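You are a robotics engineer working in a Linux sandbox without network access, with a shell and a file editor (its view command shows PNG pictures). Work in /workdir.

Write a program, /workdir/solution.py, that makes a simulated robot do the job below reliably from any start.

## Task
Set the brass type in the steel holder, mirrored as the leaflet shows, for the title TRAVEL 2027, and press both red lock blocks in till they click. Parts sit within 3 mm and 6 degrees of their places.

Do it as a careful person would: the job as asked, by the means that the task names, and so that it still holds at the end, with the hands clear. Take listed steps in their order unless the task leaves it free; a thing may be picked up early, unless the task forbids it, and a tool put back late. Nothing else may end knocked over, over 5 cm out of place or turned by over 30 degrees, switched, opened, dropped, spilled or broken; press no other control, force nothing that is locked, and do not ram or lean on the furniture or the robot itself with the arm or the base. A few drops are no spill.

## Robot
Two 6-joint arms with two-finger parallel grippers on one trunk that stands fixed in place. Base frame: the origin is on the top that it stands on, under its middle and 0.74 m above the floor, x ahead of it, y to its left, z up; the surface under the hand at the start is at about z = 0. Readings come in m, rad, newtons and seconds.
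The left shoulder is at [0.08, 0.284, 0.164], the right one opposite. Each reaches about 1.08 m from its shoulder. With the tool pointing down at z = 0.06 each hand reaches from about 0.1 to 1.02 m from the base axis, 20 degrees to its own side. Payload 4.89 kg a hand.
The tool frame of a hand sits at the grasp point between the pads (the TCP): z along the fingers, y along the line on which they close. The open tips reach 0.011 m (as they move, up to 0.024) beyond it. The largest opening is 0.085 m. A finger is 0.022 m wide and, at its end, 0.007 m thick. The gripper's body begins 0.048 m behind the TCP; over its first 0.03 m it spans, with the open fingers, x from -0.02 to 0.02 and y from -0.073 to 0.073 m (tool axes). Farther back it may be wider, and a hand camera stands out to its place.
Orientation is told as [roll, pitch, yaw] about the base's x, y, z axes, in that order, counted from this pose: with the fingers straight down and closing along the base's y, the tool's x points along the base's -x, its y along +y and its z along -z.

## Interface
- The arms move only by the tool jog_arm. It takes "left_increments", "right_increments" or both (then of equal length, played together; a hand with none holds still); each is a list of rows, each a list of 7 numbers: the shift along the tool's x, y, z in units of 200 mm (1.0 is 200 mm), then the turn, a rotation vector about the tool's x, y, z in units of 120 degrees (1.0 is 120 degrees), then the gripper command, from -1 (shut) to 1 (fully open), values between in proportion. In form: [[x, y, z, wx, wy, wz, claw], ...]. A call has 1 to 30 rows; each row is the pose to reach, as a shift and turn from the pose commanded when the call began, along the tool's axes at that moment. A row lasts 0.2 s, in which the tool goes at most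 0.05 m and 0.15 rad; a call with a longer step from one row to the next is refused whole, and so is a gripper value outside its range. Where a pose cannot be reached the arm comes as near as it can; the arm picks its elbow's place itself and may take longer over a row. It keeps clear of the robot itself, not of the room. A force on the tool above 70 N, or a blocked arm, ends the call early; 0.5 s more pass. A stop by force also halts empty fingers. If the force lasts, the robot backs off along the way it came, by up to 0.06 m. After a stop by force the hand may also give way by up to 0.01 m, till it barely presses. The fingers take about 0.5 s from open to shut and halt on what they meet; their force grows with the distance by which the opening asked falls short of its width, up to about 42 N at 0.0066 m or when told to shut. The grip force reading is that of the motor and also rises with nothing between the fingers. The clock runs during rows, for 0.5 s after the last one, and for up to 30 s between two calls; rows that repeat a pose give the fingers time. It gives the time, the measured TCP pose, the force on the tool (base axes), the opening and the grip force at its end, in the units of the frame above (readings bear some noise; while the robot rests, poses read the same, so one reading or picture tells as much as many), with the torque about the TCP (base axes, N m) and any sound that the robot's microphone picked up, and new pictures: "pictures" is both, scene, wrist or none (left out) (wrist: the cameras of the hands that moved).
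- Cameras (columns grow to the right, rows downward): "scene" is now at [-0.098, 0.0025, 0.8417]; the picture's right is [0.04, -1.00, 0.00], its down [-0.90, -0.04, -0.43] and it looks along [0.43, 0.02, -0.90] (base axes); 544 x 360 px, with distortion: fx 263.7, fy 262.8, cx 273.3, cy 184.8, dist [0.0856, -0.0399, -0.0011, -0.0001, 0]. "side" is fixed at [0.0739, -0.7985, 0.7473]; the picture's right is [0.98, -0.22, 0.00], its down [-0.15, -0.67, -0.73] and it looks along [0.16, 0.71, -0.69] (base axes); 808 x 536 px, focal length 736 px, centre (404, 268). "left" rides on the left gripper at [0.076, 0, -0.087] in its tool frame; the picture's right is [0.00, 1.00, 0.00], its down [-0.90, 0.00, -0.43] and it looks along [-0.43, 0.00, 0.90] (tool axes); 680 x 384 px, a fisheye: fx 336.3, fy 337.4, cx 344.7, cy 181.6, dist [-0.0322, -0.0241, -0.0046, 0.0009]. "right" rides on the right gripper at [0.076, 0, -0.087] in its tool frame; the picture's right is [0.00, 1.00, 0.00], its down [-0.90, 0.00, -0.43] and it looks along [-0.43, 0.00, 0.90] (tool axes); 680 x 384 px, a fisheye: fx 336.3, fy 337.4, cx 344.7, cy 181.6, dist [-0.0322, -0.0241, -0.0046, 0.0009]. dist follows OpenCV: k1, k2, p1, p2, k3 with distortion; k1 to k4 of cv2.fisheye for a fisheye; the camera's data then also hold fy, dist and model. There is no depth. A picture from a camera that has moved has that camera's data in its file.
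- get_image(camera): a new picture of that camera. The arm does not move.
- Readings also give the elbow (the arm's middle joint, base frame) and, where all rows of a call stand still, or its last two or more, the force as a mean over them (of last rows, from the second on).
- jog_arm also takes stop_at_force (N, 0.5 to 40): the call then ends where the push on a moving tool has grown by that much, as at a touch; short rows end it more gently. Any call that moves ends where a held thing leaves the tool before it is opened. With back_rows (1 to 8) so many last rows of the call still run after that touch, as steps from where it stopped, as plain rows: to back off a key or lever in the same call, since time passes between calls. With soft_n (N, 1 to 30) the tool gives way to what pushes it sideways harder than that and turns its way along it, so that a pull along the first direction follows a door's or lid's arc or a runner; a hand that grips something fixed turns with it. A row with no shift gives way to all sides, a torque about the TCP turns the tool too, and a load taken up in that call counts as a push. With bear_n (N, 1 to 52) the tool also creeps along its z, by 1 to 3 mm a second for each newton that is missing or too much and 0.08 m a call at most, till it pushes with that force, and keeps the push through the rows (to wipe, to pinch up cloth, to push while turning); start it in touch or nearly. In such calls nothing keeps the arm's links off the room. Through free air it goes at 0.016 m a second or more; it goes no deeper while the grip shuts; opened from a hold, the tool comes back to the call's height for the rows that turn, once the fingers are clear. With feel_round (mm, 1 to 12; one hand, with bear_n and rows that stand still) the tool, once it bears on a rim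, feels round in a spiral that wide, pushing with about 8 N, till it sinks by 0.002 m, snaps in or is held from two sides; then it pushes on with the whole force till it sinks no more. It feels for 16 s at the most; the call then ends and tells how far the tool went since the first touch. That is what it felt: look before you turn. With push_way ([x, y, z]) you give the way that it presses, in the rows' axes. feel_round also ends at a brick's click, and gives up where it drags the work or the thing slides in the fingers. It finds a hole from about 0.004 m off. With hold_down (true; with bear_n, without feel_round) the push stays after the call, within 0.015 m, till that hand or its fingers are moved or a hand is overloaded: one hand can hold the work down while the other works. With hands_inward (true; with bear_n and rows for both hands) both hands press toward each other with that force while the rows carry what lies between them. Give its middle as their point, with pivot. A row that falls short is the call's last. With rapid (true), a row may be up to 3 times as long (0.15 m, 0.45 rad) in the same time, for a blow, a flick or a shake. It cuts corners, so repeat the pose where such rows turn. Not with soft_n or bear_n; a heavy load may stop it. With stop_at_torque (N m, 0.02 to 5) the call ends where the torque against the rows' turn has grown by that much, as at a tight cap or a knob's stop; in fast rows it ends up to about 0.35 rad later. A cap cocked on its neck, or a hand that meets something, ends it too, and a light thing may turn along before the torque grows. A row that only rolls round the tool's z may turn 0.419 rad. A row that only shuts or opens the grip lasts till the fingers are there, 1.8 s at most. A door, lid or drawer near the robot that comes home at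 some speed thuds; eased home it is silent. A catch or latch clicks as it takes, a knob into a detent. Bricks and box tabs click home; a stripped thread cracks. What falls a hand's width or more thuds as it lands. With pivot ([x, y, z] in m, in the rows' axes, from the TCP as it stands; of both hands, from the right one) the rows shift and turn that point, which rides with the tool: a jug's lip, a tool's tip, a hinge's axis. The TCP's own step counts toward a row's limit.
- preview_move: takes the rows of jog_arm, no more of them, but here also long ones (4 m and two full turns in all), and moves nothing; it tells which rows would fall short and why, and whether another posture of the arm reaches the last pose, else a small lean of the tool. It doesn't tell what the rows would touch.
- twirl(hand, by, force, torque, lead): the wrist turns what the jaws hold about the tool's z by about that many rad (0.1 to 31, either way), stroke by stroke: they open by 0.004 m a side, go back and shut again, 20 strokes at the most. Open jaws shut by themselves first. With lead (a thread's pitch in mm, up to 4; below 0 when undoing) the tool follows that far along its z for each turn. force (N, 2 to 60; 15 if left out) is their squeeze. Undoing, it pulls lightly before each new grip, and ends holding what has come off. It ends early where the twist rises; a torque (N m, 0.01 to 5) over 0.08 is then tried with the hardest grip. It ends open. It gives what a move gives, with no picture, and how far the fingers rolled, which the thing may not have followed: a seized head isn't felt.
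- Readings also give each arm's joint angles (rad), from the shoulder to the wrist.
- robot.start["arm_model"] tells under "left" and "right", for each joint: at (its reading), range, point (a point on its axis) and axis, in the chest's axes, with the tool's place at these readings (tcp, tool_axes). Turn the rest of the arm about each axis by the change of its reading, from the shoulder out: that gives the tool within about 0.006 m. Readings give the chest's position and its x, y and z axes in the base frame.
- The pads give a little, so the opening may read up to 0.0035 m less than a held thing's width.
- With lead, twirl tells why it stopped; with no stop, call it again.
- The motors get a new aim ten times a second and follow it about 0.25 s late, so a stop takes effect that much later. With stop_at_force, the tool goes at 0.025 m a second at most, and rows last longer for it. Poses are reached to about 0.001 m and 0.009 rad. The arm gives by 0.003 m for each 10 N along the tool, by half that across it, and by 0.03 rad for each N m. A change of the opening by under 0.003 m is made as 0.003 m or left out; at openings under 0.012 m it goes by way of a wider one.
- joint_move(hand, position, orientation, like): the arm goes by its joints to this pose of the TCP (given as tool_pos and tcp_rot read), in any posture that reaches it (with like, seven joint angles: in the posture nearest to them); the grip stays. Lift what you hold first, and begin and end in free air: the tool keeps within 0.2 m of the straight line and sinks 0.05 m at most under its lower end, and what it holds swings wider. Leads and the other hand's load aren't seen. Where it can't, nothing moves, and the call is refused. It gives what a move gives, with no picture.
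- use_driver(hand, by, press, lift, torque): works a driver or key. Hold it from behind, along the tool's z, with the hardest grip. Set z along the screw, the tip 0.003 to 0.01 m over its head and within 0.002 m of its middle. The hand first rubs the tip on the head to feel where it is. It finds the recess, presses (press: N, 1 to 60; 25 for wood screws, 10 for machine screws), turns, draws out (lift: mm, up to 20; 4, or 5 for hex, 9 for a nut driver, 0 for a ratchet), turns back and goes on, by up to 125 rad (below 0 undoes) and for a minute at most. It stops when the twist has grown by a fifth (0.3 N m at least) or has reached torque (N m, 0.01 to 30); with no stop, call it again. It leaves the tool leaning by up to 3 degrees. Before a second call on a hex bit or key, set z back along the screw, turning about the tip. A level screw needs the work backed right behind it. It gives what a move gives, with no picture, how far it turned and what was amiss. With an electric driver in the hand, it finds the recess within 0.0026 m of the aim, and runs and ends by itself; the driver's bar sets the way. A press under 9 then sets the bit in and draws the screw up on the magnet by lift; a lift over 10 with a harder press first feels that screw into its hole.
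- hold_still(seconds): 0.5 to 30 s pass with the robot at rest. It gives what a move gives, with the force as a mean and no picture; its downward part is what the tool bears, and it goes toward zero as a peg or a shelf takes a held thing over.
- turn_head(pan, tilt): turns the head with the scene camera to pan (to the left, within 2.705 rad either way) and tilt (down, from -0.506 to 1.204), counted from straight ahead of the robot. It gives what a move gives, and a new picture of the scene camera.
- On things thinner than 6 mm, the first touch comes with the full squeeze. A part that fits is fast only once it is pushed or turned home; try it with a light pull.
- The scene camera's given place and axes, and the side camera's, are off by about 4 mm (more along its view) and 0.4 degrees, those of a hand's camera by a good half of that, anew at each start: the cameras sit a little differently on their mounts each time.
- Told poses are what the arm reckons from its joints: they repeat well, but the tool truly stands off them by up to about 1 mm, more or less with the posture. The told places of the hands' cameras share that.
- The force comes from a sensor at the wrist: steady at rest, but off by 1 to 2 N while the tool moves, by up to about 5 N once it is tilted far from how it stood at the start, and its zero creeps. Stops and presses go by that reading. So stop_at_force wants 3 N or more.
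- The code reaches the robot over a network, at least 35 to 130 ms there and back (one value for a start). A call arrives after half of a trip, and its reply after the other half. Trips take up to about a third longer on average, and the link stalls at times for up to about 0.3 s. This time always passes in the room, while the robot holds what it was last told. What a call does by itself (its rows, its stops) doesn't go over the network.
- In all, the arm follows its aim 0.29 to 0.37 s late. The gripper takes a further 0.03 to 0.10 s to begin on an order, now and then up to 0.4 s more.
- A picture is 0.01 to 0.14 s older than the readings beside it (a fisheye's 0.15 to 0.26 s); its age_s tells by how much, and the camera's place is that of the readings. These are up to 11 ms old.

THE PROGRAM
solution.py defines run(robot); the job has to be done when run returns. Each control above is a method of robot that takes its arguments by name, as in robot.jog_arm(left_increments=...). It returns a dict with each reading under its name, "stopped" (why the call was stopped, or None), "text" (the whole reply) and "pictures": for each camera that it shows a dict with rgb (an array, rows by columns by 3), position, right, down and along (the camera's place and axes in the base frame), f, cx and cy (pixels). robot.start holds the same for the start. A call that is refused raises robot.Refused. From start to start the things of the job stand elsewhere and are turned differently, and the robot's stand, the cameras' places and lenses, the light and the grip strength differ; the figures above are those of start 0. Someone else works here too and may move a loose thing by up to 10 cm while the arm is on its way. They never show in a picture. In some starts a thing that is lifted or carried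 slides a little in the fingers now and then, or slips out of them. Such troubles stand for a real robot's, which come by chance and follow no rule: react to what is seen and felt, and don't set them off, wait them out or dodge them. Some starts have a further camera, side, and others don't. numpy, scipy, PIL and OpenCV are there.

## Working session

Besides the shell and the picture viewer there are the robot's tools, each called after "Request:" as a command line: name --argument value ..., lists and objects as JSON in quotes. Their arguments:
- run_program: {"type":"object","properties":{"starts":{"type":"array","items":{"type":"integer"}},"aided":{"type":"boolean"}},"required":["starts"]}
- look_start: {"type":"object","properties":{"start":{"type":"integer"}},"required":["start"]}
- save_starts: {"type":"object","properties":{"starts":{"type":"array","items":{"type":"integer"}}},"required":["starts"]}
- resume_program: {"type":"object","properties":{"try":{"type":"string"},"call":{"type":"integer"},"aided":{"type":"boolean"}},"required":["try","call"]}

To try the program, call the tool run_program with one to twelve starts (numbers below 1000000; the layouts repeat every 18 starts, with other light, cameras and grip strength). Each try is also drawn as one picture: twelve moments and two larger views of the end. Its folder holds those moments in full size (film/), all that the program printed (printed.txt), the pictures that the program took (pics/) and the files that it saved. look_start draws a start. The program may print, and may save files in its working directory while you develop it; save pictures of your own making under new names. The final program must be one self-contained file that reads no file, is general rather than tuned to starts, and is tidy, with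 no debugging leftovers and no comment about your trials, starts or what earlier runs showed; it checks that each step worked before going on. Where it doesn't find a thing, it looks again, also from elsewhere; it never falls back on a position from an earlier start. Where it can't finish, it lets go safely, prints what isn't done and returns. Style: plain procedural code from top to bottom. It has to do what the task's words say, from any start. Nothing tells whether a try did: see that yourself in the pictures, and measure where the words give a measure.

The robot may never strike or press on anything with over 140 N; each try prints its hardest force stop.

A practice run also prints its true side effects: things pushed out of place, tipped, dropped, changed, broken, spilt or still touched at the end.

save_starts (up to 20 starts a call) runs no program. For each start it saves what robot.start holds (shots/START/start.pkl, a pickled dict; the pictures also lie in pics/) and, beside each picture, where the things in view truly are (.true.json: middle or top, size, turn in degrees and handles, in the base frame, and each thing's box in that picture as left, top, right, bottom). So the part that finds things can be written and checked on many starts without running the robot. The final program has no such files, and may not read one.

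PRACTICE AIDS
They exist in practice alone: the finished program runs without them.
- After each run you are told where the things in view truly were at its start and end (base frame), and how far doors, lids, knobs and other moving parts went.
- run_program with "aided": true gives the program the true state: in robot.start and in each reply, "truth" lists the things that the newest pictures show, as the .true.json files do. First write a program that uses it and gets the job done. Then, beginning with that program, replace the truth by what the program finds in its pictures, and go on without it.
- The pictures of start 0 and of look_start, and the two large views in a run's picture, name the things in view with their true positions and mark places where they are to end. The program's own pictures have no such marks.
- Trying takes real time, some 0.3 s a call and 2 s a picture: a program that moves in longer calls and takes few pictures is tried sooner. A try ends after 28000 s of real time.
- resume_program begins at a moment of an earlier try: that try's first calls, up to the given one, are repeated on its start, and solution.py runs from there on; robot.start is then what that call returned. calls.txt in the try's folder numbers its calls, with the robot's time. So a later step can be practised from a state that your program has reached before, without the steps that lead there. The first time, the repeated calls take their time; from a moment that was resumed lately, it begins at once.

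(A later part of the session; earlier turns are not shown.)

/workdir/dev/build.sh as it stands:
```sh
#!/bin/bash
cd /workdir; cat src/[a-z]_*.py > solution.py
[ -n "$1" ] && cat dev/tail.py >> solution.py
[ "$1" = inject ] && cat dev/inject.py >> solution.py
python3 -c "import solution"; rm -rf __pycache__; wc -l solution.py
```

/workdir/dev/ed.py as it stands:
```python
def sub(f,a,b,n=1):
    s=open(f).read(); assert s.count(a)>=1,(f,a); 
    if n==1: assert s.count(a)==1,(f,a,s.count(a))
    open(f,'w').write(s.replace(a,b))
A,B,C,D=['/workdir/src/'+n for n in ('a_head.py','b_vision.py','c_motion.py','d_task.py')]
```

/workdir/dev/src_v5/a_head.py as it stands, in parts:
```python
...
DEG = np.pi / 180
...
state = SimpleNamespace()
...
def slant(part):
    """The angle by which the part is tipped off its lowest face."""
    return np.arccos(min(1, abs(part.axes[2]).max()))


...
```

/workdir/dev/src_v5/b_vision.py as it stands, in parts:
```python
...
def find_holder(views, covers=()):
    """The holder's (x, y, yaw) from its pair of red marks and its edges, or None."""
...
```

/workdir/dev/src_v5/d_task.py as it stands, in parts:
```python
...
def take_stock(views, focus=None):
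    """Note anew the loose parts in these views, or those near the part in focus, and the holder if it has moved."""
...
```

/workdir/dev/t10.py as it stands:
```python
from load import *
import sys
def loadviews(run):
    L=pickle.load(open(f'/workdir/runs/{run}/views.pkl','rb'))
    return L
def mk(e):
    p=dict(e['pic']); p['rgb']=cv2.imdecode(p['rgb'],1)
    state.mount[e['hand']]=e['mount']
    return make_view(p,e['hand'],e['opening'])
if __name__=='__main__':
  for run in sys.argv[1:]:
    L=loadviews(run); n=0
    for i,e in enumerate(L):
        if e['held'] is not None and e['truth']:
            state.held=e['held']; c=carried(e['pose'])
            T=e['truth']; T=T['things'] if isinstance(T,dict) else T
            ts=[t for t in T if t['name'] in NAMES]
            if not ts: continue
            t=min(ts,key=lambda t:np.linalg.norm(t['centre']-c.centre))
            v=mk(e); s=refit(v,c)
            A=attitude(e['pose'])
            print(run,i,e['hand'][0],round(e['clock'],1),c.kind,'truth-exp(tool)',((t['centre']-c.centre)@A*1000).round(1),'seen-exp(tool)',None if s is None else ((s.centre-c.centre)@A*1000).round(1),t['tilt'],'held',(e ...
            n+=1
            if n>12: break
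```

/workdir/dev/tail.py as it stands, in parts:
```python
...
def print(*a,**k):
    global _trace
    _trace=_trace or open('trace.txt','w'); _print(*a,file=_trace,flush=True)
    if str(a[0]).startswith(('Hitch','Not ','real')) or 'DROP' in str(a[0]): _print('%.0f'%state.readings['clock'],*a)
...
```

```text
truly, at the start (base frame, m): steel type holder middle [0.164, 0.0, 0.015], turned 175.0 degrees; letter t type middle [0.221, 0.214, 0.02], turned -90.0 degrees; letter r type middle [0.177, -0.328, 0.012], turned 23.0 degrees; letter a type middle [0.159, 0.266, 0.02], turned -90.0 degrees; letter v type middle [0.121, -0.248, 0.012], turned 178.0 degrees; letter e type middle [0.221, 0.318, 0.02], turned -90.0 degrees; letter l type middle [0.159, -0.226, 0.02], turned -90.0 degrees; diamond type middle [0.221, -0.226, 0.02], turned -90.0 degrees; figure two type middle [0.159, 0.214, 0.02], turned -90.0 degrees; figure nought type middle [0.175, 0.371, 0.012], turned -152.0 degrees; figure two type middle [0.221, -0.122, 0.02], turned -90.0 degrees; figure seven type middle [0.159, -0.174, 0.02], turned -90.0 degrees; diamond type middle [0.121, 0.139, 0.012], turned -91.0 degrees; red lock block middle [0.222, 0.361, 0.013], turned 167.0 degrees; red lock block middle [0.127, -0.32, 0.013], turned 108.0 degrees; type leaflet middle [0.42, 0.055, 0.133], turned -107.0 degrees
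truly, at the end (base frame, m): steel type holder middle [0.164, 0.0, 0.015], turned 175.0 degrees; letter t type middle [0.221, 0.214, 0.02], turned -90.0 degrees; letter r type middle [0.177, -0.328, 0.012], turned 23.0 degrees; letter a type middle [0.159, 0.266, 0.02], turned -90.0 degrees; letter v type middle [0.121, -0.248, 0.012], turned 178.0 degrees; letter e type middle [0.221, 0.318, 0.02], turned -90.0 degrees; letter l type middle [0.159, -0.226, 0.02], turned -90.0 degrees; diamond type middle [0.221, -0.226, 0.02], turned -90.0 degrees; figure two type middle [0.159, 0.214, 0.02], turned -90.0 degrees; figure nought type middle [0.175, 0.371, 0.012], turned -152.0 degrees; figure two type middle [0.221, -0.122, 0.02], turned -90.0 degrees; figure seven type middle [0.159, -0.174, 0.02], turned -90.0 degrees; diamond type middle [0.121, 0.139, 0.012], turned -91.0 degrees; red lock block middle [0.222, 0.361, 0.013], turned 167.0 degrees; red lock block middle [0.127, -0.32, 0.013], turned 108.0 degrees; right type case middle [0.19, -0.2, 0.006], turned -90.0 degrees
46 real 70.41487383842468
Traceback (most recent call last):
  File "solution.py", line 1568, in run
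    try: _run(robot)
         ~~~~^^^^^^^
  File "solution.py", line 1503, in run
    if not fill(slot):
           ~~~~^^^^^^
  File "solution.py", line 1459, in fill
    next_step(slot)
    ~~~~~~~~~^^^^^^
  File "solution.py", line 1426, in next_step
    survey()
    ~~~~~~^^
  File "solution.py", line 1536, in w
    r=fn(*a,**k)
  File "solution.py", line 1008, in survey
    take_stock(lane_views((state.surveys - 1) // 2))
    ~~~~~~~~~~^^^^^^^^^^^^^^^^^^^^^^^^^^^^^^^^^^^^^^
  File "solution.py", line 1545, in take_stock
    old=list(state.loose); _ts(v,m); print('%6.1f   stock %d views'%(state.readings['clock'],len(v)),_f([p for p in state.loose if not any(p is o or np.linalg.norm(p.centre-o.centre)<.003 and p.kind==o.kind for o in old)]),'gone',[o.kind for o in old if not any(overlap(p,o) for p in state.loose)])
                           ~~~^^^^^
  File "solution.py", line 996, in take_stock
    blocks = find_blocks(views, types + (placed + kept if focus else known), holder_now(), focus)
  File "solution.py", line 628, in find_blocks
    fit = fit_block(near, kind, depth_of(point, near, channel), [focus] if focus else [])
  File "solution.py", line 589, in fit_block
    return max(fits + [best] * (slant(best) > 8 * DEG), key=likelihood)
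                      ~~~~~~~^~~~~~~~~~~~~~~~~~~~~~~~~
TypeError: can't multiply sequence by non-int of type 'numpy.bool'

start 52: the program crashed; ended at 45 s after 27 calls; force stops 0; side effects: none; picture: runs/029_start52/film.png
truly, at the start (base frame, m): steel type holder middle [0.212, 0.011, 0.015], turned -89.0 degrees; letter t type middle [0.221, 0.214, 0.02], turned -90.0 degrees; letter r type middle [0.221, -0.278, 0.02], turned -90.0 degrees; letter a type middle [0.159, 0.266, 0.02], turned -90.0 degrees; letter v type middle [0.221, -0.174, 0.02], turned -90.0 degrees; letter e type middle [0.221, 0.318, 0.02], turned -90.0 degrees; letter l type middle [0.145, -0.315, 0.012], turned 77.0 degrees; diamond type middle [0.266, -0.117, 0.012], turned -85.0 degrees; figure two type middle [0.159, 0.214, 0.02], turned -90.0 degrees; figure nought type middle [0.221, 0.266, 0.02], turned -90.0 degrees; figure two type middle [0.23, -0.331, 0.012], turned -123.0 degrees; figure seven type middle [0.159, -0.174, 0.02], turned -90.0 degrees; diamond type middle [0.221, 0.162, 0.02], turned -90.0 degrees; red lock block middle [0.225, 0.367, 0.013], turned -141.0 degrees; red lock block middle [0.159, -0.278, 0.021], turned -90.0 degrees; type leaflet middle [0.44, 0.005, 0.133], turned -79.0 degrees
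truly, at the end (base frame, m): steel type holder middle [0.212, 0.011, 0.015], turned -89.0 degrees; letter t type middle [0.221, 0.214, 0.02], turned -90.0 degrees; letter r type middle [0.221, -0.278, 0.02], turned -90.0 degrees; letter a type middle [0.159, 0.266, 0.02], turned -90.0 degrees; letter v type middle [0.221, -0.174, 0.02], turned -90.0 degrees; letter e type middle [0.221, 0.318, 0.02], turned -90.0 degrees; letter l type middle [0.145, -0.315, 0.012], turned 77.0 degrees; diamond type middle [0.266, -0.117, 0.012], turned -85.0 degrees; figure two type middle [0.159, 0.214, 0.02], turned -90.0 degrees; figure nought type middle [0.221, 0.266, 0.02], turned -90.0 degrees; figure two type middle [0.23, -0.331, 0.012], turned -123.0 degrees; figure seven type middle [0.159, -0.174, 0.02], turned -90.0 degrees; diamond type middle [0.221, 0.162, 0.02], turned -90.0 degrees; red lock block middle [0.225, 0.367, 0.013], turned -141.0 degrees; red lock block middle [0.159, -0.278, 0.021], turned -90.0 degrees; right type case middle [0.19, -0.2, 0.006], turned -90.0 degrees
45 real 76.32430648803711
Traceback (most recent call last):
  File "solution.py", line 1568, in run
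    try: _run(robot)
         ~~~~^^^^^^^
  File "solution.py", line 1503, in run
    if not fill(slot):
           ~~~~^^^^^^
  File "solution.py", line 1459, in fill
    next_step(slot)
    ~~~~~~~~~^^^^^^
  File "solution.py", line 1426, in next_step
    survey()
    ~~~~~~^^
  File "solution.py", line 1536, in w
    r=fn(*a,**k)
  File "solution.py", line 1008, in survey
    take_stock(lane_views((state.surveys - 1) // 2))
    ~~~~~~~~~~^^^^^^^^^^^^^^^^^^^^^^^^^^^^^^^^^^^^^^
  File "solution.py", line 1545, in take_stock
    old=list(state.loose); _ts(v,m); print('%6.1f   stock %d views'%(state.readings['clock'],len(v)),_f([p for p in state.loose if not any(p is o or np.linalg.norm(p.centre-o.centre)<.003 and p.kind==o.kind for o in old)]),'gone',[o.kind for o in old if not any(overlap(p,o) for p in state.loose)])
                           ~~~^^^^^
  File "solution.py", line 996, in take_stock
    blocks = find_blocks(views, types + (placed + kept if focus else known), holder_now(), focus)
  File "solution.py", line 628, in find_blocks
    fit = fit_block(near, kind, depth_of(point, near, channel), [focus] if focus else [])
  File "solution.py", line 589, in fit_block
    return max(fits + [best] * (slant(best) > 8 * DEG), key=likelihood)
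                      ~~~~~~~^~~~~~~~~~~~~~~~~~~~~~~~~
TypeError: can't multiply sequence by non-int of type 'numpy.bool'

start 54: the program crashed; ended at 43 s after 27 calls; force stops 0; side effects: none; picture: runs/029_start54/film.png
truly, at the start (base frame, m): steel type holder middle [0.195, -0.033, 0.015], turned 91.0 degrees; letter t type middle [0.221, 0.164, 0.02], turned -90.0 degrees; letter r type middle [0.228, -0.327, 0.02], turned -90.0 degrees; letter a type middle [0.159, 0.216, 0.02], turned -90.0 degrees; letter v type middle [0.228, -0.223, 0.02], turned -90.0 degrees; letter e type middle [0.254, 0.317, 0.012], turned -179.0 degrees; letter l type middle [0.166, -0.275, 0.02], turned -90.0 degrees; diamond type middle [0.228, -0.275, 0.02], turned -90.0 degrees; figure two type middle [0.217, 0.31, 0.012], turned 75.0 degrees; figure nought type middle [0.221, 0.216, 0.02], turned -90.0 degrees; figure two type middle [0.228, -0.171, 0.02], turned -90.0 degrees; figure seven type middle [0.222, -0.368, 0.012], turned 160.0 degrees; diamond type middle [0.221, 0.112, 0.02], turned -90.0 degrees; red lock block middle [0.159, 0.268, 0.021], turned -90.0 degrees; red lock block middle [0.166, -0.327, 0.021], turned -90.0 degrees; type leaflet middle [0.435, -0.018, 0.133], turned -102.0 degrees
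truly, at the end (base frame, m): steel type holder middle [0.195, -0.033, 0.015], turned 91.0 degrees; letter t type middle [0.221, 0.164, 0.02], turned -90.0 degrees; letter r type middle [0.228, -0.327, 0.02], turned -90.0 degrees; letter a type middle [0.159, 0.216, 0.02], turned -90.0 degrees; letter v type middle [0.228, -0.223, 0.02], turned -90.0 degrees; letter e type middle [0.254, 0.317, 0.012], turned -179.0 degrees; letter l type middle [0.166, -0.275, 0.02], turned -90.0 degrees; diamond type middle [0.228, -0.275, 0.02], turned -90.0 degrees; figure two type middle [0.217, 0.31, 0.012], turned 75.0 degrees; figure nought type middle [0.221, 0.216, 0.02], turned -90.0 degrees; figure two type middle [0.228, -0.171, 0.02], turned -90.0 degrees; figure seven type middle [0.222, -0.368, 0.012], turned 160.0 degrees; diamond type middle [0.221, 0.112, 0.02], turned -90.0 degrees; red lock block middle [0.159, 0.268, 0.021], turned -90.0 degrees; red lock block middle [0.166, -0.327, 0.021], turned -90.0 degrees; type leaflet middle [0.435, -0.018, 0.133], turned -102.0 degrees
43 real 81.00476503372192
Traceback (most recent call last):
  File "solution.py", line 1568, in run
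    try: _run(robot)
         ~~~~^^^^^^^
  File "solution.py", line 1503, in run
    if not fill(slot):
           ~~~~^^^^^^
  File "solution.py", line 1459, in fill
    next_step(slot)
    ~~~~~~~~~^^^^^^
  File "solution.py", line 1426, in next_step
    survey()
    ~~~~~~^^
  File "solution.py", line 1536, in w
    r=fn(*a,**k)
  File "solution.py", line 1008, in survey
    take_stock(lane_views((state.surveys - 1) // 2))
    ~~~~~~~~~~^^^^^^^^^^^^^^^^^^^^^^^^^^^^^^^^^^^^^^
  File "solution.py", line 1545, in take_stock
    old=list(state.loose); _ts(v,m); print('%6.1f   stock %d views'%(state.readings['clock'],len(v)),_f([p for p in state.loose if not any(p is o or np.linalg.norm(p.centre-o.centre)<.003 and p.kind==o.kind for o in old)]),'gone',[o.kind for o in old if not any(overlap(p,o) for p in state.loose)])
                           ~~~^^^^^
  File "solution.py", line 996, in take_stock
    blocks = find_blocks(views, types + (placed + kept if focus else known), holder_now(), focus)
  File "solution.py", line 628, in find_blocks
    fit = fit_block(near, kind, depth_of(point, near, channel), [focus] if focus else [])
  File "solution.py", line 589, in fit_block
    return max(fits + [best] * (slant(best) > 8 * DEG), key=likelihood)
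                      ~~~~~~~^~~~~~~~~~~~~~~~~~~~~~~~~
TypeError: can't multiply sequence by non-int of type 'numpy.bool'

start 55: the program crashed; ended at 47 s after 28 calls; force stops 0; side effects: none; picture: runs/029_start55/film.png
truly, at the start (base frame, m): steel type holder middle [0.2, -0.09, 0.015], turned -79.0 degrees; letter t type middle [0.115, 0.131, 0.009], turned -179.0 degrees; letter r type middle [0.221, -0.378, 0.02], turned -90.0 degrees; letter a type middle [0.172, 0.165, 0.02], turned -91.0 degrees; letter v type middle [0.259, -0.322, 0.012], turned 169.0 degrees; letter e type middle [0.235, 0.216, 0.02], turned -91.0 degrees; letter l type middle [0.159, -0.326, 0.02], turned -90.0 degrees; diamond type middle [0.221, -0.326, 0.02], turned -90.0 degrees; figure two type middle [0.171, 0.113, 0.02], turned -91.0 degrees; figure nought type middle [0.162, 0.269, 0.012], turned -82.0 degrees; figure two type middle [0.221, -0.222, 0.02], turned -90.0 degrees; figure seven type middle [0.159, -0.274, 0.02], turned -90.0 degrees; diamond type middle [0.232, 0.06, 0.02], turned -91.0 degrees; red lock block middle [0.173, 0.217, 0.021], turned -91.0 degrees; red lock block middle [0.228, -0.43, 0.013], turned -17.0 degrees; type leaflet middle [0.439, -0.068, 0.133], turned -89.0 degrees
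truly, at the end (base frame, m): steel type holder middle [0.2, -0.09, 0.015], turned -79.0 degrees; letter t type middle [0.115, 0.131, 0.009], turned -179.0 degrees; letter r type middle [0.221, -0.378, 0.02], turned -90.0 degrees; letter a type middle [0.172, 0.165, 0.02], turned -91.0 degrees; letter v type middle [0.259, -0.322, 0.012], turned 169.0 degrees; letter e type middle [0.235, 0.216, 0.02], turned -91.0 degrees; letter l type middle [0.159, -0.326, 0.02], turned -90.0 degrees; diamond type middle [0.221, -0.326, 0.02], turned -90.0 degrees; figure two type middle [0.171, 0.113, 0.02], turned -91.0 degrees; figure nought type middle [0.162, 0.269, 0.012], turned -82.0 degrees; figure two type middle [0.221, -0.222, 0.02], turned -90.0 degrees; figure seven type middle [0.159, -0.274, 0.02], turned -90.0 degrees; diamond type middle [0.232, 0.06, 0.02], turned -91.0 degrees; red lock block middle [0.173, 0.217, 0.021], turned -91.0 degrees; red lock block middle [0.228, -0.43, 0.013], turned -17.0 degrees; right type case middle [0.19, -0.3, 0.006], turned -90.0 degrees
47 real 71.33320474624634
Traceback (most recent call last):
  File "solution.py", line 1568, in run
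    try: _run(robot)
         ~~~~^^^^^^^
  File "solution.py", line 1503, in run
    if not fill(slot):
           ~~~~^^^^^^
  File "solution.py", line 1459, in fill
    next_step(slot)
    ~~~~~~~~~^^^^^^
  File "solution.py", line 1426, in next_step
    survey()
    ~~~~~~^^
  File "solution.py", line 1536, in w
    r=fn(*a,**k)
  File "solution.py", line 1008, in survey
    take_stock(lane_views((state.surveys - 1) // 2))
    ~~~~~~~~~~^^^^^^^^^^^^^^^^^^^^^^^^^^^^^^^^^^^^^^
  File "solution.py", line 1545, in take_stock
    old=list(state.loose); _ts(v,m); print('%6.1f   stock %d views'%(state.readings['clock'],len(v)),_f([p for p in state.loose if not any(p is o or np.linalg.norm(p.centre-o.centre)<.003 and p.kind==o.kind for o in old)]),'gone',[o.kind for o in old if not any(overlap(p,o) for p in state.loose)])
                           ~~~^^^^^
  File "solution.py", line 996, in take_stock
    blocks = find_blocks(views, types + (placed + kept if focus else known), holder_now(), focus)
  File "solution.py", line 628, in find_blocks
    fit = fit_block(near, kind, depth_of(point, near, channel), [focus] if focus else [])
  File "solution.py", line 589, in fit_block
    return max(fits + [best] * (slant(best) > 8 * DEG), key=likelihood)
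                      ~~~~~~~^~~~~~~~~~~~~~~~~~~~~~~~~
TypeError: can't multiply sequence by non-int of type 'numpy.bool'

start 56: the program crashed; ended at 43 s after 27 calls; force stops 0; side effects: none; picture: runs/029_start56/film.png
truly, at the start (base frame, m): steel type holder middle [0.216, 0.028, 0.015], turned -80.0 degrees; letter t type middle [0.221, 0.214, 0.02], turned -90.0 degrees; letter r type middle [0.195, -0.329, 0.012], turned -161.0 degrees; letter a type middle [0.159, 0.266, 0.02], turned -90.0 degrees; letter v type middle [0.221, -0.165, 0.02], turned -84.0 degrees; letter e type middle [0.232, 0.367, 0.012], turned 118.0 degrees; letter l type middle [0.166, -0.224, 0.02], turned -84.0 degrees; diamond type middle [0.135, -0.33, 0.012], turned -139.0 degrees; figure two type middle [0.189, 0.362, 0.012], turned -46.0 degrees; figure nought type middle [0.259, 0.214, 0.012], turned 20.0 degrees; figure two type middle [0.216, -0.113, 0.02], turned -84.0 degrees; figure seven type middle [0.16, -0.172, 0.02], turned -84.0 degrees; diamond type middle [0.221, 0.162, 0.02], turned -90.0 degrees; red lock block middle [0.121, 0.26, 0.013], turned 177.0 degrees; red lock block middle [0.171, -0.275, 0.021], turned -84.0 degrees; type leaflet middle [0.436, 0.004, 0.133], turned -89.0 degrees
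truly, at the end (base frame, m): steel type holder middle [0.216, 0.028, 0.015], turned -80.0 degrees; letter t type middle [0.221, 0.214, 0.02], turned -90.0 degrees; letter r type middle [0.195, -0.329, 0.012], turned -161.0 degrees; letter a type middle [0.159, 0.266, 0.02], turned -90.0 degrees; letter v type middle [0.221, -0.165, 0.02], turned -84.0 degrees; letter e type middle [0.232, 0.367, 0.012], turned 118.0 degrees; letter l type middle [0.166, -0.224, 0.02], turned -84.0 degrees; diamond type middle [0.135, -0.33, 0.012], turned -139.0 degrees; figure two type middle [0.189, 0.362, 0.012], turned -46.0 degrees; figure nought type middle [0.259, 0.214, 0.012], turned 20.0 degrees; figure two type middle [0.216, -0.113, 0.02], turned -84.0 degrees; figure seven type middle [0.16, -0.172, 0.02], turned -84.0 degrees; diamond type middle [0.221, 0.162, 0.02], turned -90.0 degrees; red lock block middle [0.121, 0.26, 0.013], turned 177.0 degrees; red lock block middle [0.171, -0.275, 0.021], turned -84.0 degrees; type leaflet middle [0.436, 0.004, 0.133], turned -89.0 degrees
42 real 76.87843298912048
Traceback (most recent call last):
  File "solution.py", line 1568, in run
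    try: _run(robot)
         ~~~~^^^^^^^
  File "solution.py", line 1503, in run
    if not fill(slot):
           ~~~~^^^^^^
  File "solution.py", line 1459, in fill
    next_step(slot)
    ~~~~~~~~~^^^^^^
  File "solution.py", line 1426, in next_step
    survey()
    ~~~~~~^^
  File "solution.py", line 1536, in w
    r=fn(*a,**k)
  File "solution.py", line 1008, in survey
    take_stock(lane_views((state.surveys - 1) // 2))
    ~~~~~~~~~~^^^^^^^^^^^^^^^^^^^^^^^^^^^^^^^^^^^^^^
  File "solution.py", line 1545, in take_stock
    old=list(state.loose); _ts(v,m); print('%6.1f   stock %d views'%(state.readings['clock'],len(v)),_f([p for p in state.loose if not any(p is o or np.linalg.norm(p.centre-o.centre)<.003 and p.kind==o.kind for o in old)]),'gone',[o.kind for o in old if not any(overlap(p,o) for p in state.loose)])
                           ~~~^^^^^
  File "solution.py", line 996, in take_stock
    blocks = find_blocks(views, types + (placed + kept if focus else known), holder_now(), focus)
  File "solution.py", line 628, in find_blocks
    fit = fit_block(near, kind, depth_of(point, near, channel), [focus] if focus else [])
  File "solution.py", line 589, in fit_block
    return max(fits + [best] * (slant(best) > 8 * DEG), key=likelihood)
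                      ~~~~~~~^~~~~~~~~~~~~~~~~~~~~~~~~
TypeError: can't multiply sequence by non-int of type 'numpy.bool'

start 57: the program crashed; ended at 56 s after 42 calls; force stops 0; side effects: none; picture: runs/029_start57/film.png
truly, at the start (base frame, m): steel type holder middle [0.184, 0.005, 0.015], turned -5.0 degrees; letter t type middle [0.148, 0.363, 0.012], turned 64.0 degrees; letter r type middle [0.221, -0.278, 0.02], turned -90.0 degrees; letter a type middle [0.154, 0.259, 0.02], turned -78.0 degrees; letter v type middle [0.221, -0.174, 0.02], turned -90.0 degrees; letter e type middle [0.209, 0.368, 0.012], turned -116.0 degrees; letter l type middle [0.159, -0.226, 0.02], turned -90.0 degrees; diamond type middle [0.221, -0.226, 0.02], turned -90.0 degrees; figure two type middle [0.127, 0.149, 0.012], turned 96.0 degrees; figure nought type middle [0.215, 0.272, 0.02], turned -78.0 degrees; figure two type middle [0.221, -0.122, 0.02], turned -90.0 degrees; figure seven type middle [0.159, -0.174, 0.02], turned -90.0 degrees; diamond type middle [0.236, 0.17, 0.02], turned -78.0 degrees; red lock block middle [0.143, 0.31, 0.021], turned -78.0 degrees; red lock block middle [0.218, -0.324, 0.013], turned -16.0 degrees; type leaflet middle [0.429, 0.053, 0.133], turned -92.0 degrees
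truly, at the end (base frame, m): steel type holder middle [0.184, 0.005, 0.015], turned -5.0 degrees; letter t type middle [0.148, 0.363, 0.012], turned 64.0 degrees; letter r type middle [0.221, -0.278, 0.02], turned -90.0 degrees; letter a type middle [0.154, 0.259, 0.02], turned -78.0 degrees; letter v type middle [0.221, -0.174, 0.02], turned -90.0 degrees; letter e type middle [0.209, 0.368, 0.012], turned -116.0 degrees; letter l type middle [0.159, -0.226, 0.02], turned -90.0 degrees; diamond type middle [0.221, -0.226, 0.02], turned -90.0 degrees; figure two type middle [0.127, 0.149, 0.012], turned 96.0 degrees; figure nought type middle [0.215, 0.272, 0.02], turned -78.0 degrees; figure two type middle [0.221, -0.122, 0.02], turned -90.0 degrees; figure seven type middle [0.159, -0.174, 0.02], turned -90.0 degrees; diamond type middle [0.236, 0.17, 0.02], turned -78.0 degrees; red lock block middle [0.143, 0.31, 0.021], turned -78.0 degrees; red lock block middle [0.218, -0.324, 0.013], turned -16.0 degrees; right type case middle [0.19, -0.2, 0.006], turned -90.0 degrees
56 real 88.03842973709106
Traceback (most recent call last):
  File "solution.py", line 1568, in run
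    try: _run(robot)
         ~~~~^^^^^^^
  File "solution.py", line 1503, in run
    if not fill(slot):
           ~~~~^^^^^^
  File "solution.py", line 1459, in fill
    next_step(slot)
    ~~~~~~~~~^^^^^^
  File "solution.py", line 1426, in next_step
    survey()
    ~~~~~~^^
  File "solution.py", line 1536, in w
    r=fn(*a,**k)
  File "solution.py", line 1008, in survey
    take_stock(lane_views((state.surveys - 1) // 2))
    ~~~~~~~~~~^^^^^^^^^^^^^^^^^^^^^^^^^^^^^^^^^^^^^^
  File "solution.py", line 1545, in take_stock
    old=list(state.loose); _ts(v,m); print('%6.1f   stock %d views'%(state.readings['clock'],len(v)),_f([p for p in state.loose if not any(p is o or np.linalg.norm(p.centre-o.centre)<.003 and p.kind==o.kind for o in old)]),'gone',[o.kind for o in old if not any(overlap(p,o) for p in state.loose)])
                           ~~~^^^^^
  File "solution.py", line 996, in take_stock
    blocks = find_blocks(views, types + (placed + kept if focus else known), holder_now(), focus)
  File "solution.py", line 628, in find_blocks
    fit = fit_block(near, kind, depth_of(point, near, channel), [focus] if focus else [])
  File "solution.py", line 589, in fit_block
    return max(fits + [best] * (slant(best) > 8 * DEG), key=likelihood)
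                      ~~~~~~~^~~~~~~~~~~~~~~~~~~~~~~~~
TypeError: can't multiply sequence by non-int of type 'numpy.bool'

start 66: the program crashed; ended at 43 s after 27 calls; force stops 0; side effects: none; picture: runs/029_start66/film.png
truly, at the start (base frame, m): steel type holder middle [0.226, 0.02, 0.015], turned 99.0 degrees; letter t type middle [0.245, 0.361, 0.012], turned -67.0 degrees; letter r type middle [0.259, -0.17, 0.012], turned -4.0 degrees; letter a type middle [0.159, 0.266, 0.02], turned -90.0 degrees; letter v type middle [0.221, -0.174, 0.02], turned -90.0 degrees; letter e type middle [0.221, 0.318, 0.02], turned -90.0 degrees; letter l type middle [0.102, -0.266, 0.009], turned -169.0 degrees; diamond type middle [0.221, -0.226, 0.02], turned -90.0 degrees; figure two type middle [0.187, 0.355, 0.012], turned 90.0 degrees; figure nought type middle [0.221, 0.266, 0.02], turned -90.0 degrees; figure two type middle [0.221, -0.122, 0.02], turned -90.0 degrees; figure seven type middle [0.177, -0.327, 0.012], turned -150.0 degrees; diamond type middle [0.221, 0.162, 0.02], turned -90.0 degrees; red lock block middle [0.159, 0.318, 0.021], turned -90.0 degrees; red lock block middle [0.125, -0.32, 0.013], turned -133.0 degrees; type leaflet middle [0.426, 0.027, 0.133], turned -91.0 degrees
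truly, at the end (base frame, m): steel type holder middle [0.226, 0.02, 0.015], turned 99.0 degrees; letter t type middle [0.245, 0.361, 0.012], turned -67.0 degrees; letter r type middle [0.259, -0.17, 0.012], turned -4.0 degrees; letter a type middle [0.159, 0.266, 0.02], turned -90.0 degrees; letter v type middle [0.221, -0.174, 0.02], turned -90.0 degrees; letter e type middle [0.221, 0.318, 0.02], turned -90.0 degrees; letter l type middle [0.102, -0.266, 0.009], turned -169.0 degrees; diamond type middle [0.221, -0.226, 0.02], turned -90.0 degrees; figure two type middle [0.187, 0.355, 0.012], turned 90.0 degrees; figure nought type middle [0.221, 0.266, 0.02], turned -90.0 degrees; figure two type middle [0.221, -0.122, 0.02], turned -90.0 degrees; figure seven type middle [0.177, -0.327, 0.012], turned -150.0 degrees; diamond type middle [0.221, 0.162, 0.02], turned -90.0 degrees; red lock block middle [0.159, 0.318, 0.021], turned -90.0 degrees; red lock block middle [0.125, -0.32, 0.013], turned -133.0 degrees; type leaflet middle [0.426, 0.027, 0.133], turned -91.0 degrees
43 real 64.82525444030762
Traceback (most recent call last):
  File "solution.py", line 1568, in run
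    try: _run(robot)
         ~~~~^^^^^^^
  File "solution.py", line 1503, in run
    if not fill(slot):
           ~~~~^^^^^^
  File "solution.py", line 1459, in fill
    next_step(slot)
    ~~~~~~~~~^^^^^^
  File "solution.py", line 1426, in next_step
    survey()
    ~~~~~~^^
  File "solution.py", line 1536, in w
    r=fn(*a,**k)
  File "solution.py", line 1008, in survey
    take_stock(lane_views((state.surveys - 1) // 2))
    ~~~~~~~~~~^^^^^^^^^^^^^^^^^^^^^^^^^^^^^^^^^^^^^^
  File "solution.py", line 1545, in take_stock
    old=list(state.loose); _ts(v,m); print('%6.1f   stock %d views'%(state.readings['clock'],len(v)),_f([p for p in state.loose if not any(p is o or np.linalg.norm(p.centre-o.centre)<.003 and p.kind==o.kind for o in old)]),'gone',[o.kind for o in old if not any(overlap(p,o) for p in state.loose)])
                           ~~~^^^^^
  File "solution.py", line 996, in take_stock
    blocks = find_blocks(views, types + (placed + kept if focus else known), holder_now(), focus)
  File "solution.py", line 628, in find_blocks
    fit = fit_block(near, kind, depth_of(point, near, channel), [focus] if focus else [])
  File "solution.py", line 589, in fit_block
    return max(fits + [best] * (slant(best) > 8 * DEG), key=likelihood)
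                      ~~~~~~~^~~~~~~~~~~~~~~~~~~~~~~~~
TypeError: can't multiply sequence by non-int of type 'numpy.bool'

start 67: the program crashed; ended at 82 s after 58 calls; force stops 0; side effects: none; picture: runs/029_start67/film.png
truly, at the start (base frame, m): steel type holder middle [0.185, -0.081, 0.015], turned -20.0 degrees; letter t type middle [0.276, 0.137, 0.009], turned -175.0 degrees; letter r type middle [0.174, -0.417, 0.012], turned 77.0 degrees; letter a type middle [0.159, 0.166, 0.02], turned -90.0 degrees; letter v type middle [0.221, -0.274, 0.02], turned -90.0 degrees; letter e type middle [0.221, 0.218, 0.02], turned -90.0 degrees; letter l type middle [0.241, -0.429, 0.012], turned -60.0 degrees; diamond type middle [0.221, -0.326, 0.02], turned -90.0 degrees; figure two type middle [0.159, 0.114, 0.02], turned -90.0 degrees; figure nought type middle [0.185, 0.256, 0.012], turned 73.0 degrees; figure two type middle [0.221, -0.222, 0.02], turned -90.0 degrees; figure seven type middle [0.159, -0.274, 0.02], turned -90.0 degrees; diamond type middle [0.221, 0.062, 0.02], turned -90.0 degrees; red lock block middle [0.25, 0.26, 0.013], turned -69.0 degrees; red lock block middle [0.159, -0.378, 0.021], turned -90.0 degrees; teal t-shirt middle [0.433, -0.68, 0.03], its own corners (two of the hem, then the upper outer ends) [[0.356, -0.659, 0.002], [0.422, -0.709, 0.005], [0.421, -0.766, 0.001], [0.378, -0.591, 0.001]], the middle of its top edge [0.532, -0.705, 0.009], 18% lying open
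truly, at the end (base frame, m): steel type holder middle [0.185, -0.081, 0.015], turned -20.0 degrees; letter t type middle [0.276, 0.137, 0.009], turned -175.0 degrees; letter r type middle [0.174, -0.417, 0.012], turned 77.0 degrees; letter a type middle [0.159, 0.166, 0.02], turned -90.0 degrees; letter v type middle [0.221, -0.274, 0.02], turned -90.0 degrees; letter e type middle [0.221, 0.218, 0.02], turned -90.0 degrees; letter l type middle [0.241, -0.429, 0.012], turned -60.0 degrees; diamond type middle [0.221, -0.326, 0.02], turned -90.0 degrees; figure two type middle [0.159, 0.114, 0.02], turned -90.0 degrees; figure nought type middle [0.185, 0.256, 0.012], turned 73.0 degrees; figure two type middle [0.221, -0.222, 0.02], turned -90.0 degrees; figure seven type middle [0.159, -0.274, 0.02], turned -90.0 degrees; diamond type middle [0.221, 0.062, 0.02], turned -90.0 degrees; red lock block middle [0.25, 0.26, 0.013], turned -69.0 degrees; red lock block middle [0.159, -0.378, 0.021], turned -90.0 degrees; right type case middle [0.19, -0.3, 0.006], turned -90.0 degrees
82 real 86.77009463310242
Traceback (most recent call last):
  File "solution.py", line 1568, in run
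    try: _run(robot)
         ~~~~^^^^^^^
  File "solution.py", line 1503, in run
    if not fill(slot):
           ~~~~^^^^^^
  File "solution.py", line 1459, in fill
    next_step(slot)
    ~~~~~~~~~^^^^^^
  File "solution.py", line 1426, in next_step
    survey()
    ~~~~~~^^
  File "solution.py", line 1536, in w
    r=fn(*a,**k)
  File "solution.py", line 1008, in survey
    take_stock(lane_views((state.surveys - 1) // 2))
    ~~~~~~~~~~^^^^^^^^^^^^^^^^^^^^^^^^^^^^^^^^^^^^^^
  File "solution.py", line 1545, in take_stock
    old=list(state.loose); _ts(v,m); print('%6.1f   stock %d views'%(state.readings['clock'],len(v)),_f([p for p in state.loose if not any(p is o or np.linalg.norm(p.centre-o.centre)<.003 and p.kind==o.kind for o in old)]),'gone',[o.kind for o in old if not any(overlap(p,o) for p in state.loose)])
                           ~~~^^^^^
  File "solution.py", line 996, in take_stock
    blocks = find_blocks(views, types + (placed + kept if focus else known), holder_now(), focus)
  File "solution.py", line 628, in find_blocks
    fit = fit_block(near, kind, depth_of(point, near, channel), [focus] if focus else [])
  File "solution.py", line 589, in fit_block
    return max(fits + [best] * (slant(best) > 8 * DEG), key=likelihood)
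                      ~~~~~~~^~~~~~~~~~~~~~~~~~~~~~~~~
TypeError: can't multiply sequence by non-int of type 'numpy.bool'

start 70: the program crashed; ended at 44 s after 27 calls; force stops 0; side effects: none; picture: runs/029_start70/film.png
truly, at the start (base frame, m): steel type holder middle [0.212, 0.011, 0.015], turned -89.0 degrees; letter t type middle [0.221, 0.214, 0.02], turned -90.0 degrees; letter r type middle [0.221, -0.278, 0.02], turned -90.0 degrees; letter a type middle [0.159, 0.266, 0.02], turned -90.0 degrees; letter v type middle [0.221, -0.174, 0.02], turned -90.0 degrees; letter e type middle [0.221, 0.318, 0.02], turned -90.0 degrees; letter l type middle [0.145, -0.315, 0.012], turned 77.0 degrees; diamond type middle [0.266, -0.117, 0.012], turned -85.0 degrees; figure two type middle [0.159, 0.214, 0.02], turned -90.0 degrees; figure nought type middle [0.221, 0.266, 0.02], turned -90.0 degrees; figure two type middle [0.23, -0.331, 0.012], turned -123.0 degrees; figure seven type middle [0.159, -0.174, 0.02], turned -90.0 degrees; diamond type middle [0.221, 0.162, 0.02], turned -90.0 degrees; red lock block middle [0.225, 0.367, 0.013], turned -141.0 degrees; red lock block middle [0.159, -0.278, 0.021], turned -90.0 degrees; type leaflet middle [0.44, 0.005, 0.133], turned -79.0 degrees
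truly, at the end (base frame, m): steel type holder middle [0.212, 0.011, 0.015], turned -89.0 degrees; letter t type middle [0.221, 0.214, 0.02], turned -90.0 degrees; letter r type middle [0.221, -0.278, 0.02], turned -90.0 degrees; letter a type middle [0.159, 0.266, 0.02], turned -90.0 degrees; letter v type middle [0.221, -0.174, 0.02], turned -90.0 degrees; letter e type middle [0.221, 0.318, 0.02], turned -90.0 degrees; letter l type middle [0.145, -0.315, 0.012], turned 77.0 degrees; diamond type middle [0.266, -0.117, 0.012], turned -85.0 degrees; figure two type middle [0.159, 0.214, 0.02], turned -90.0 degrees; figure nought type middle [0.221, 0.266, 0.02], turned -90.0 degrees; figure two type middle [0.23, -0.331, 0.012], turned -123.0 degrees; figure seven type middle [0.159, -0.174, 0.02], turned -90.0 degrees; diamond type middle [0.221, 0.162, 0.02], turned -90.0 degrees; red lock block middle [0.225, 0.367, 0.013], turned -141.0 degrees; red lock block middle [0.159, -0.278, 0.021], turned -90.0 degrees; right type case middle [0.19, -0.2, 0.006], turned -90.0 degrees
44 real 65.89461898803711
Traceback (most recent call last):
  File "solution.py", line 1568, in run
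    try: _run(robot)
         ~~~~^^^^^^^
  File "solution.py", line 1503, in run
    if not fill(slot):
           ~~~~^^^^^^
  File "solution.py", line 1459, in fill
    next_step(slot)
    ~~~~~~~~~^^^^^^
  File "solution.py", line 1426, in next_step
    survey()
    ~~~~~~^^
  File "solution.py", line 1536, in w
    r=fn(*a,**k)
  File "solution.py", line 1008, in survey
    take_stock(lane_views((state.surveys - 1) // 2))
    ~~~~~~~~~~^^^^^^^^^^^^^^^^^^^^^^^^^^^^^^^^^^^^^^
  File "solution.py", line 1545, in take_stock
    old=list(state.loose); _ts(v,m); print('%6.1f   stock %d views'%(state.readings['clock'],len(v)),_f([p for p in state.loose if not any(p is o or np.linalg.norm(p.centre-o.centre)<.003 and p.kind==o.kind for o in old)]),'gone',[o.kind for o in old if not any(overlap(p,o) for p in state.loose)])
                           ~~~^^^^^
  File "solution.py", line 996, in take_stock
    blocks = find_blocks(views, types + (placed + kept if focus else known), holder_now(), focus)
  File "solution.py", line 628, in find_blocks
    fit = fit_block(near, kind, depth_of(point, near, channel), [focus] if focus else [])
  File "solution.py", line 589, in fit_block
    return max(fits + [best] * (slant(best) > 8 * DEG), key=likelihood)
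                      ~~~~~~~^~~~~~~~~~~~~~~~~~~~~~~~~
TypeError: can't multiply sequence by non-int of type 'numpy.bool'
```

```bash
cd /workdir/dev; python3 - <<'E'
from ed import *
sub(B,'''    return max(fits + [best] * (slant(best) > 8 * DEG), key=likelihood)
''','''    return max(fits + [best] if slant(best) > 8 * DEG else fits, key=likelihood)
''')
E
OMP_NUM_THREADS=1 OPENBLAS_NUM_THREADS=1 python3 evalset.py "[114,128,146,150,173,185,1,2,3,59]" | cut -c1-130; cat > t44.py <<'E'
from t10 import *; import load
L=loadviews(sys.argv[1]); state.hand=L[0]['hand']; state.loose=[]; state.placed=[]; state.failed_grasps=[]; state.setbacks=[]
n=int(sys.argv[2]); E=L[:n]
for e in E: e['mount']=L[n+5]['mount']
V=[mk(e) for e in E]
H=find_holder(V); state.holder={state.hand:H}; t=time.time(); take_stock(V); print('t',round(time.time()-t))
print([(p.kind,(p.centre*1000).round().tolist(),round(p.score,2)) for p in state.loose])
E
python3 t44.py 028_start44 7; python3 t44.py 028_start45 7; ./build.sh dev
```

```text
    114 027_start31     989 lock     tilt   0 n4 lock got    0 slant   0 yaw   178 d [ 0.7 -0.1  1.8] score 0.58 n1
BAD 128 028_start41     898 2        tilt  90 n4 brass got   90 slant  42 yaw   180 d [ 0.2  0.2 -0.7] score 0.61 n1
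BAD 146 028_start43     662 lock     tilt   0 n4 lock got    0 slant   0 yaw   -86 d [-0.1 -0.5  2.7] score 0.47 n1
    150 028_start44     476 A        tilt  35 n4 brass got   35 slant  35 yaw     0 d [-0.8  1.6  0.3] score 0.98 n1
    173 028_start47     537 lock     tilt   0 n3 lock got    0 slant   0 yaw  -181 d [ 0.1 -0.1 -0.3] score 0.53 n1
    185 028_start51     726 lock     tilt   0 n4 lock got    0 slant   0 yaw   176 d [-0.1  0.4 -0.3] score 0.68 n1
      1 026_start10     769 lock     tilt   0 n4 lock got    0 slant   0 yaw   179 d [0.5 0.2 0.4] score 0.74 n1
      2 026_start11     304 E        tilt  90 n4 brass got   90 slant   0 yaw   -87 d [-1.   0.6  1.4] score 0.58 n1
      3 026_start11     340 E        tilt  90 n4 brass got   90 slant   0 yaw   128 d [-0.2  0.4 -0.3] score 0.57 n1
     59 027_start12     731 0        tilt  68 n4 brass got   65 slant  26 yaw   -10 d [ 0.3 -0.6  0.6] score 0.49 n1
bad 2 of 10 time 2.8732696319
t 22
[('A', [160.0, 266.0, 20.0], np.float32(0.98)), ('2', [160.0, 214.0, 24.0], np.float32(0.98)), ('T', [221.0, 214.0, 24.0], np.float32(0.98)), ('2', [221.0, -122.0, 20.0], np.float32(0.95)), ('E', [222.0, 317.0, 24.0], np.float32(0.95)), ('diamond', [221.0, -226.0, 20.0], np.float32(1.0)), ('L', [158.0, -226.0, 20.0], np.float32(0.99)), ('7', [159.0, -174.0, 20.0], np.float32(0.98)), ('diamond', [122.0, 139.0, 14.0], np.float32(0.98)), ('0', [176.0, 370.0, 12.0], np.float32(0.94)), ('lock', [222.0, 361.0, 13.0], np.float64(0.72))]
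t 25
[('diamond', [222.0, 162.0, 20.0], np.float32(0.98)), ('T', [222.0, 214.0, 20.0], np.float32(0.98)), ('A', [160.0, 267.0, 20.0], np.float32(0.98)), ('2', [160.0, 214.0, 20.0], np.float32(0.97)), ('0', [225.0, 360.0, 12.0], np.float32(0.94)), ('diamond', [221.0, -225.0, 24.0], np.float32(0.99)), ('L', [159.0, -225.0, 20.0], np.float32(0.99)), ('V', [221.0, -174.0, 24.0], np.float32(0.98)), ('7', [160.0, -174.0, 20.0], np.float32(0.98)), ('E', [152.0, 369.0, 12.0], np.float32(0.92)), ('lock', [160.0, 319.0, 21.0], np.float64(0.78)), ('brass', [100.0, -137.0, 8.0], np.float64(0.53))]
1570 solution.py
```

```bash
cd /workdir && wc -l src/*.py solution.py && cat dev/build.sh && cat dev/tail.py && ls runs | tail -15
```

```text
   146 src/a_head.py
   489 src/b_vision.py
   242 src/c_motion.py
   633 src/d_task.py
  1570 solution.py
  3080 total
#!/bin/bash
cd /workdir; cat src/[a-z]_*.py > solution.py
[ -n "$1" ] && cat dev/tail.py >> solution.py
[ "$1" = inject ] && cat dev/inject.py >> solution.py
python3 -c "import solution"; rm -rf __pycache__; wc -l solution.py


# ================= development only =================
import pickle as _pk, time as _tm
_log=[]
_print=print; _trace=None
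def print(*a,**k):
    global _trace
    _trace=_trace or open('trace.txt','w'); _print(*a,file=_trace,flush=True)
    if str(a[0]).startswith(('Hitch','Not ','real')) or 'DROP' in str(a[0]): _print('%.0f'%state.readings['clock'],*a)
np.set_printoptions(suppress=True)
def _f(x):
    if isinstance(x,SimpleNamespace):
        if hasattr(x,'axes'): return '%s%s y%.1f up%s s%.2f'%(x.kind,(x.centre*1000).round(1),np.degrees(heading(x.axes[:,0] if abs(x.axes[2,2])>.5 else x.axes[:,2])),x.axes[2].round(1),x.score)+('' if x.sure else '?')
        if hasattr(x,'share'): return 'H%s %.2f n%d sh%.2f'%((x.holder[:2]*1000).round(1),np.degrees(x.holder[2]),x.count,x.share)
        if hasattr(x,'kind'): return 'slot:'+x.kind
        return 'view'
    if isinstance(x,np.ndarray): return str((x[:3]*1000).round(1))
    if isinstance(x,(list,tuple)): return '['+', '.join(_f(i) for i in x)+']' if x and not hasattr(x[0],'picture') else '%d views'%len(x)
    if isinstance(x,float): return '%.4f'%x
    return str(x)[:80]
def _wrap(name,before=True,after=False):
    fn=globals()[name]
    def w(*a,**k):
        if before: print('%6.1f %s %s(%s)'%(state.readings['clock'],state.hand[0],name,', '.join(_f(x) for x in a)),flush=True)
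        r=fn(*a,**k)
        if after: print('%6.1f %s   %s(%s) -> %s'%(state.readings['clock'],state.hand[0],name,'' if before else ', '.join(_f(x) for x in a),_f(r)),flush=True)
        return r
    globals()[name]=w
for n in ['survey','locate_holder','pick','set_down','move_aside','turn_up','insert','change_hands','press_lock','hand_over']: _wrap(n)
for n in ['refit','touch']: _wrap(n,False,True)
_wrap('examine')
_ts=take_stock
def take_stock(v,m=None):
    old=list(state.loose); _ts(v,m); print('%6.1f   stock %d views'%(state.readings['clock'],len(v)),_f([p for p in state.loose if not any(p is o or np.linalg.norm(p.centre-o.centre)<.003 and p.kind==o.kind for o in old)]),'gone',[o.kind for o in old if not any(overlap(p,o) for p in state.loose)])
_fh=fit_holder
def fit_holder(v,h,r,*a,**k):
    o=_fh(v,h,r,*a,**k)
    if r[0]!=4: print('         fit_holder',len(v),_f(o),'d',((o.holder-h)*1000).round(1),(state.mount[state.hand]*1000).round(1) if len(v)>1 else '')
    return o
_mv=make_view
def make_view(p,h,o):
    _log.append(dict(pic={**p,'rgb':cv2.imencode('.png',p['rgb'])[1]},hand=h,opening=o,clock=state.readings['clock'],mount=state.mount[h],truth=state.readings.get('truth'),pose=aim(),held=state.held))
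    return _mv(p,h,o)
_calls=[]
_jog=jog
def jog(path,**o):
    try: r=_jog(path,**o)
    finally:
        R=state.readings
        _calls.append((R['clock'],state.hand,path[-1],reading('tool_pos'),reading('tcp_rot'),reading('width'),reading('wrist_force'),o,R['stopped'],R['text'][-600:] if R['stopped'] else '',R.get('truth') if 'pictures' in o else None))
        if 'bear_n' in o or 'heard' in R['text'] or (R['stopped'] and 'changed by as much' not in R['stopped']):
            print('%6.1f     jog'%R['clock'],o,(reading('tool_pos')*1000).round(1),'w',reading('width'),str(R['stopped'])[:150],[l for l in R['text'].splitlines() if l.startswith('heard')])
    return r
_run=run
def run(robot):
    t0=_tm.time()
    try: _run(robot)
    finally:
        print('real',_tm.time()-t0); _pk.dump(_log,open('views.pkl','wb')); _pk.dump(_calls,open('jogs.pkl','wb'))
028_start49
028_start51
028_start53
029_start43
029_start44
029_start52
029_start54
029_start55
029_start56
029_start57
029_start61
029_start62
029_start66
029_start67
029_start70
```

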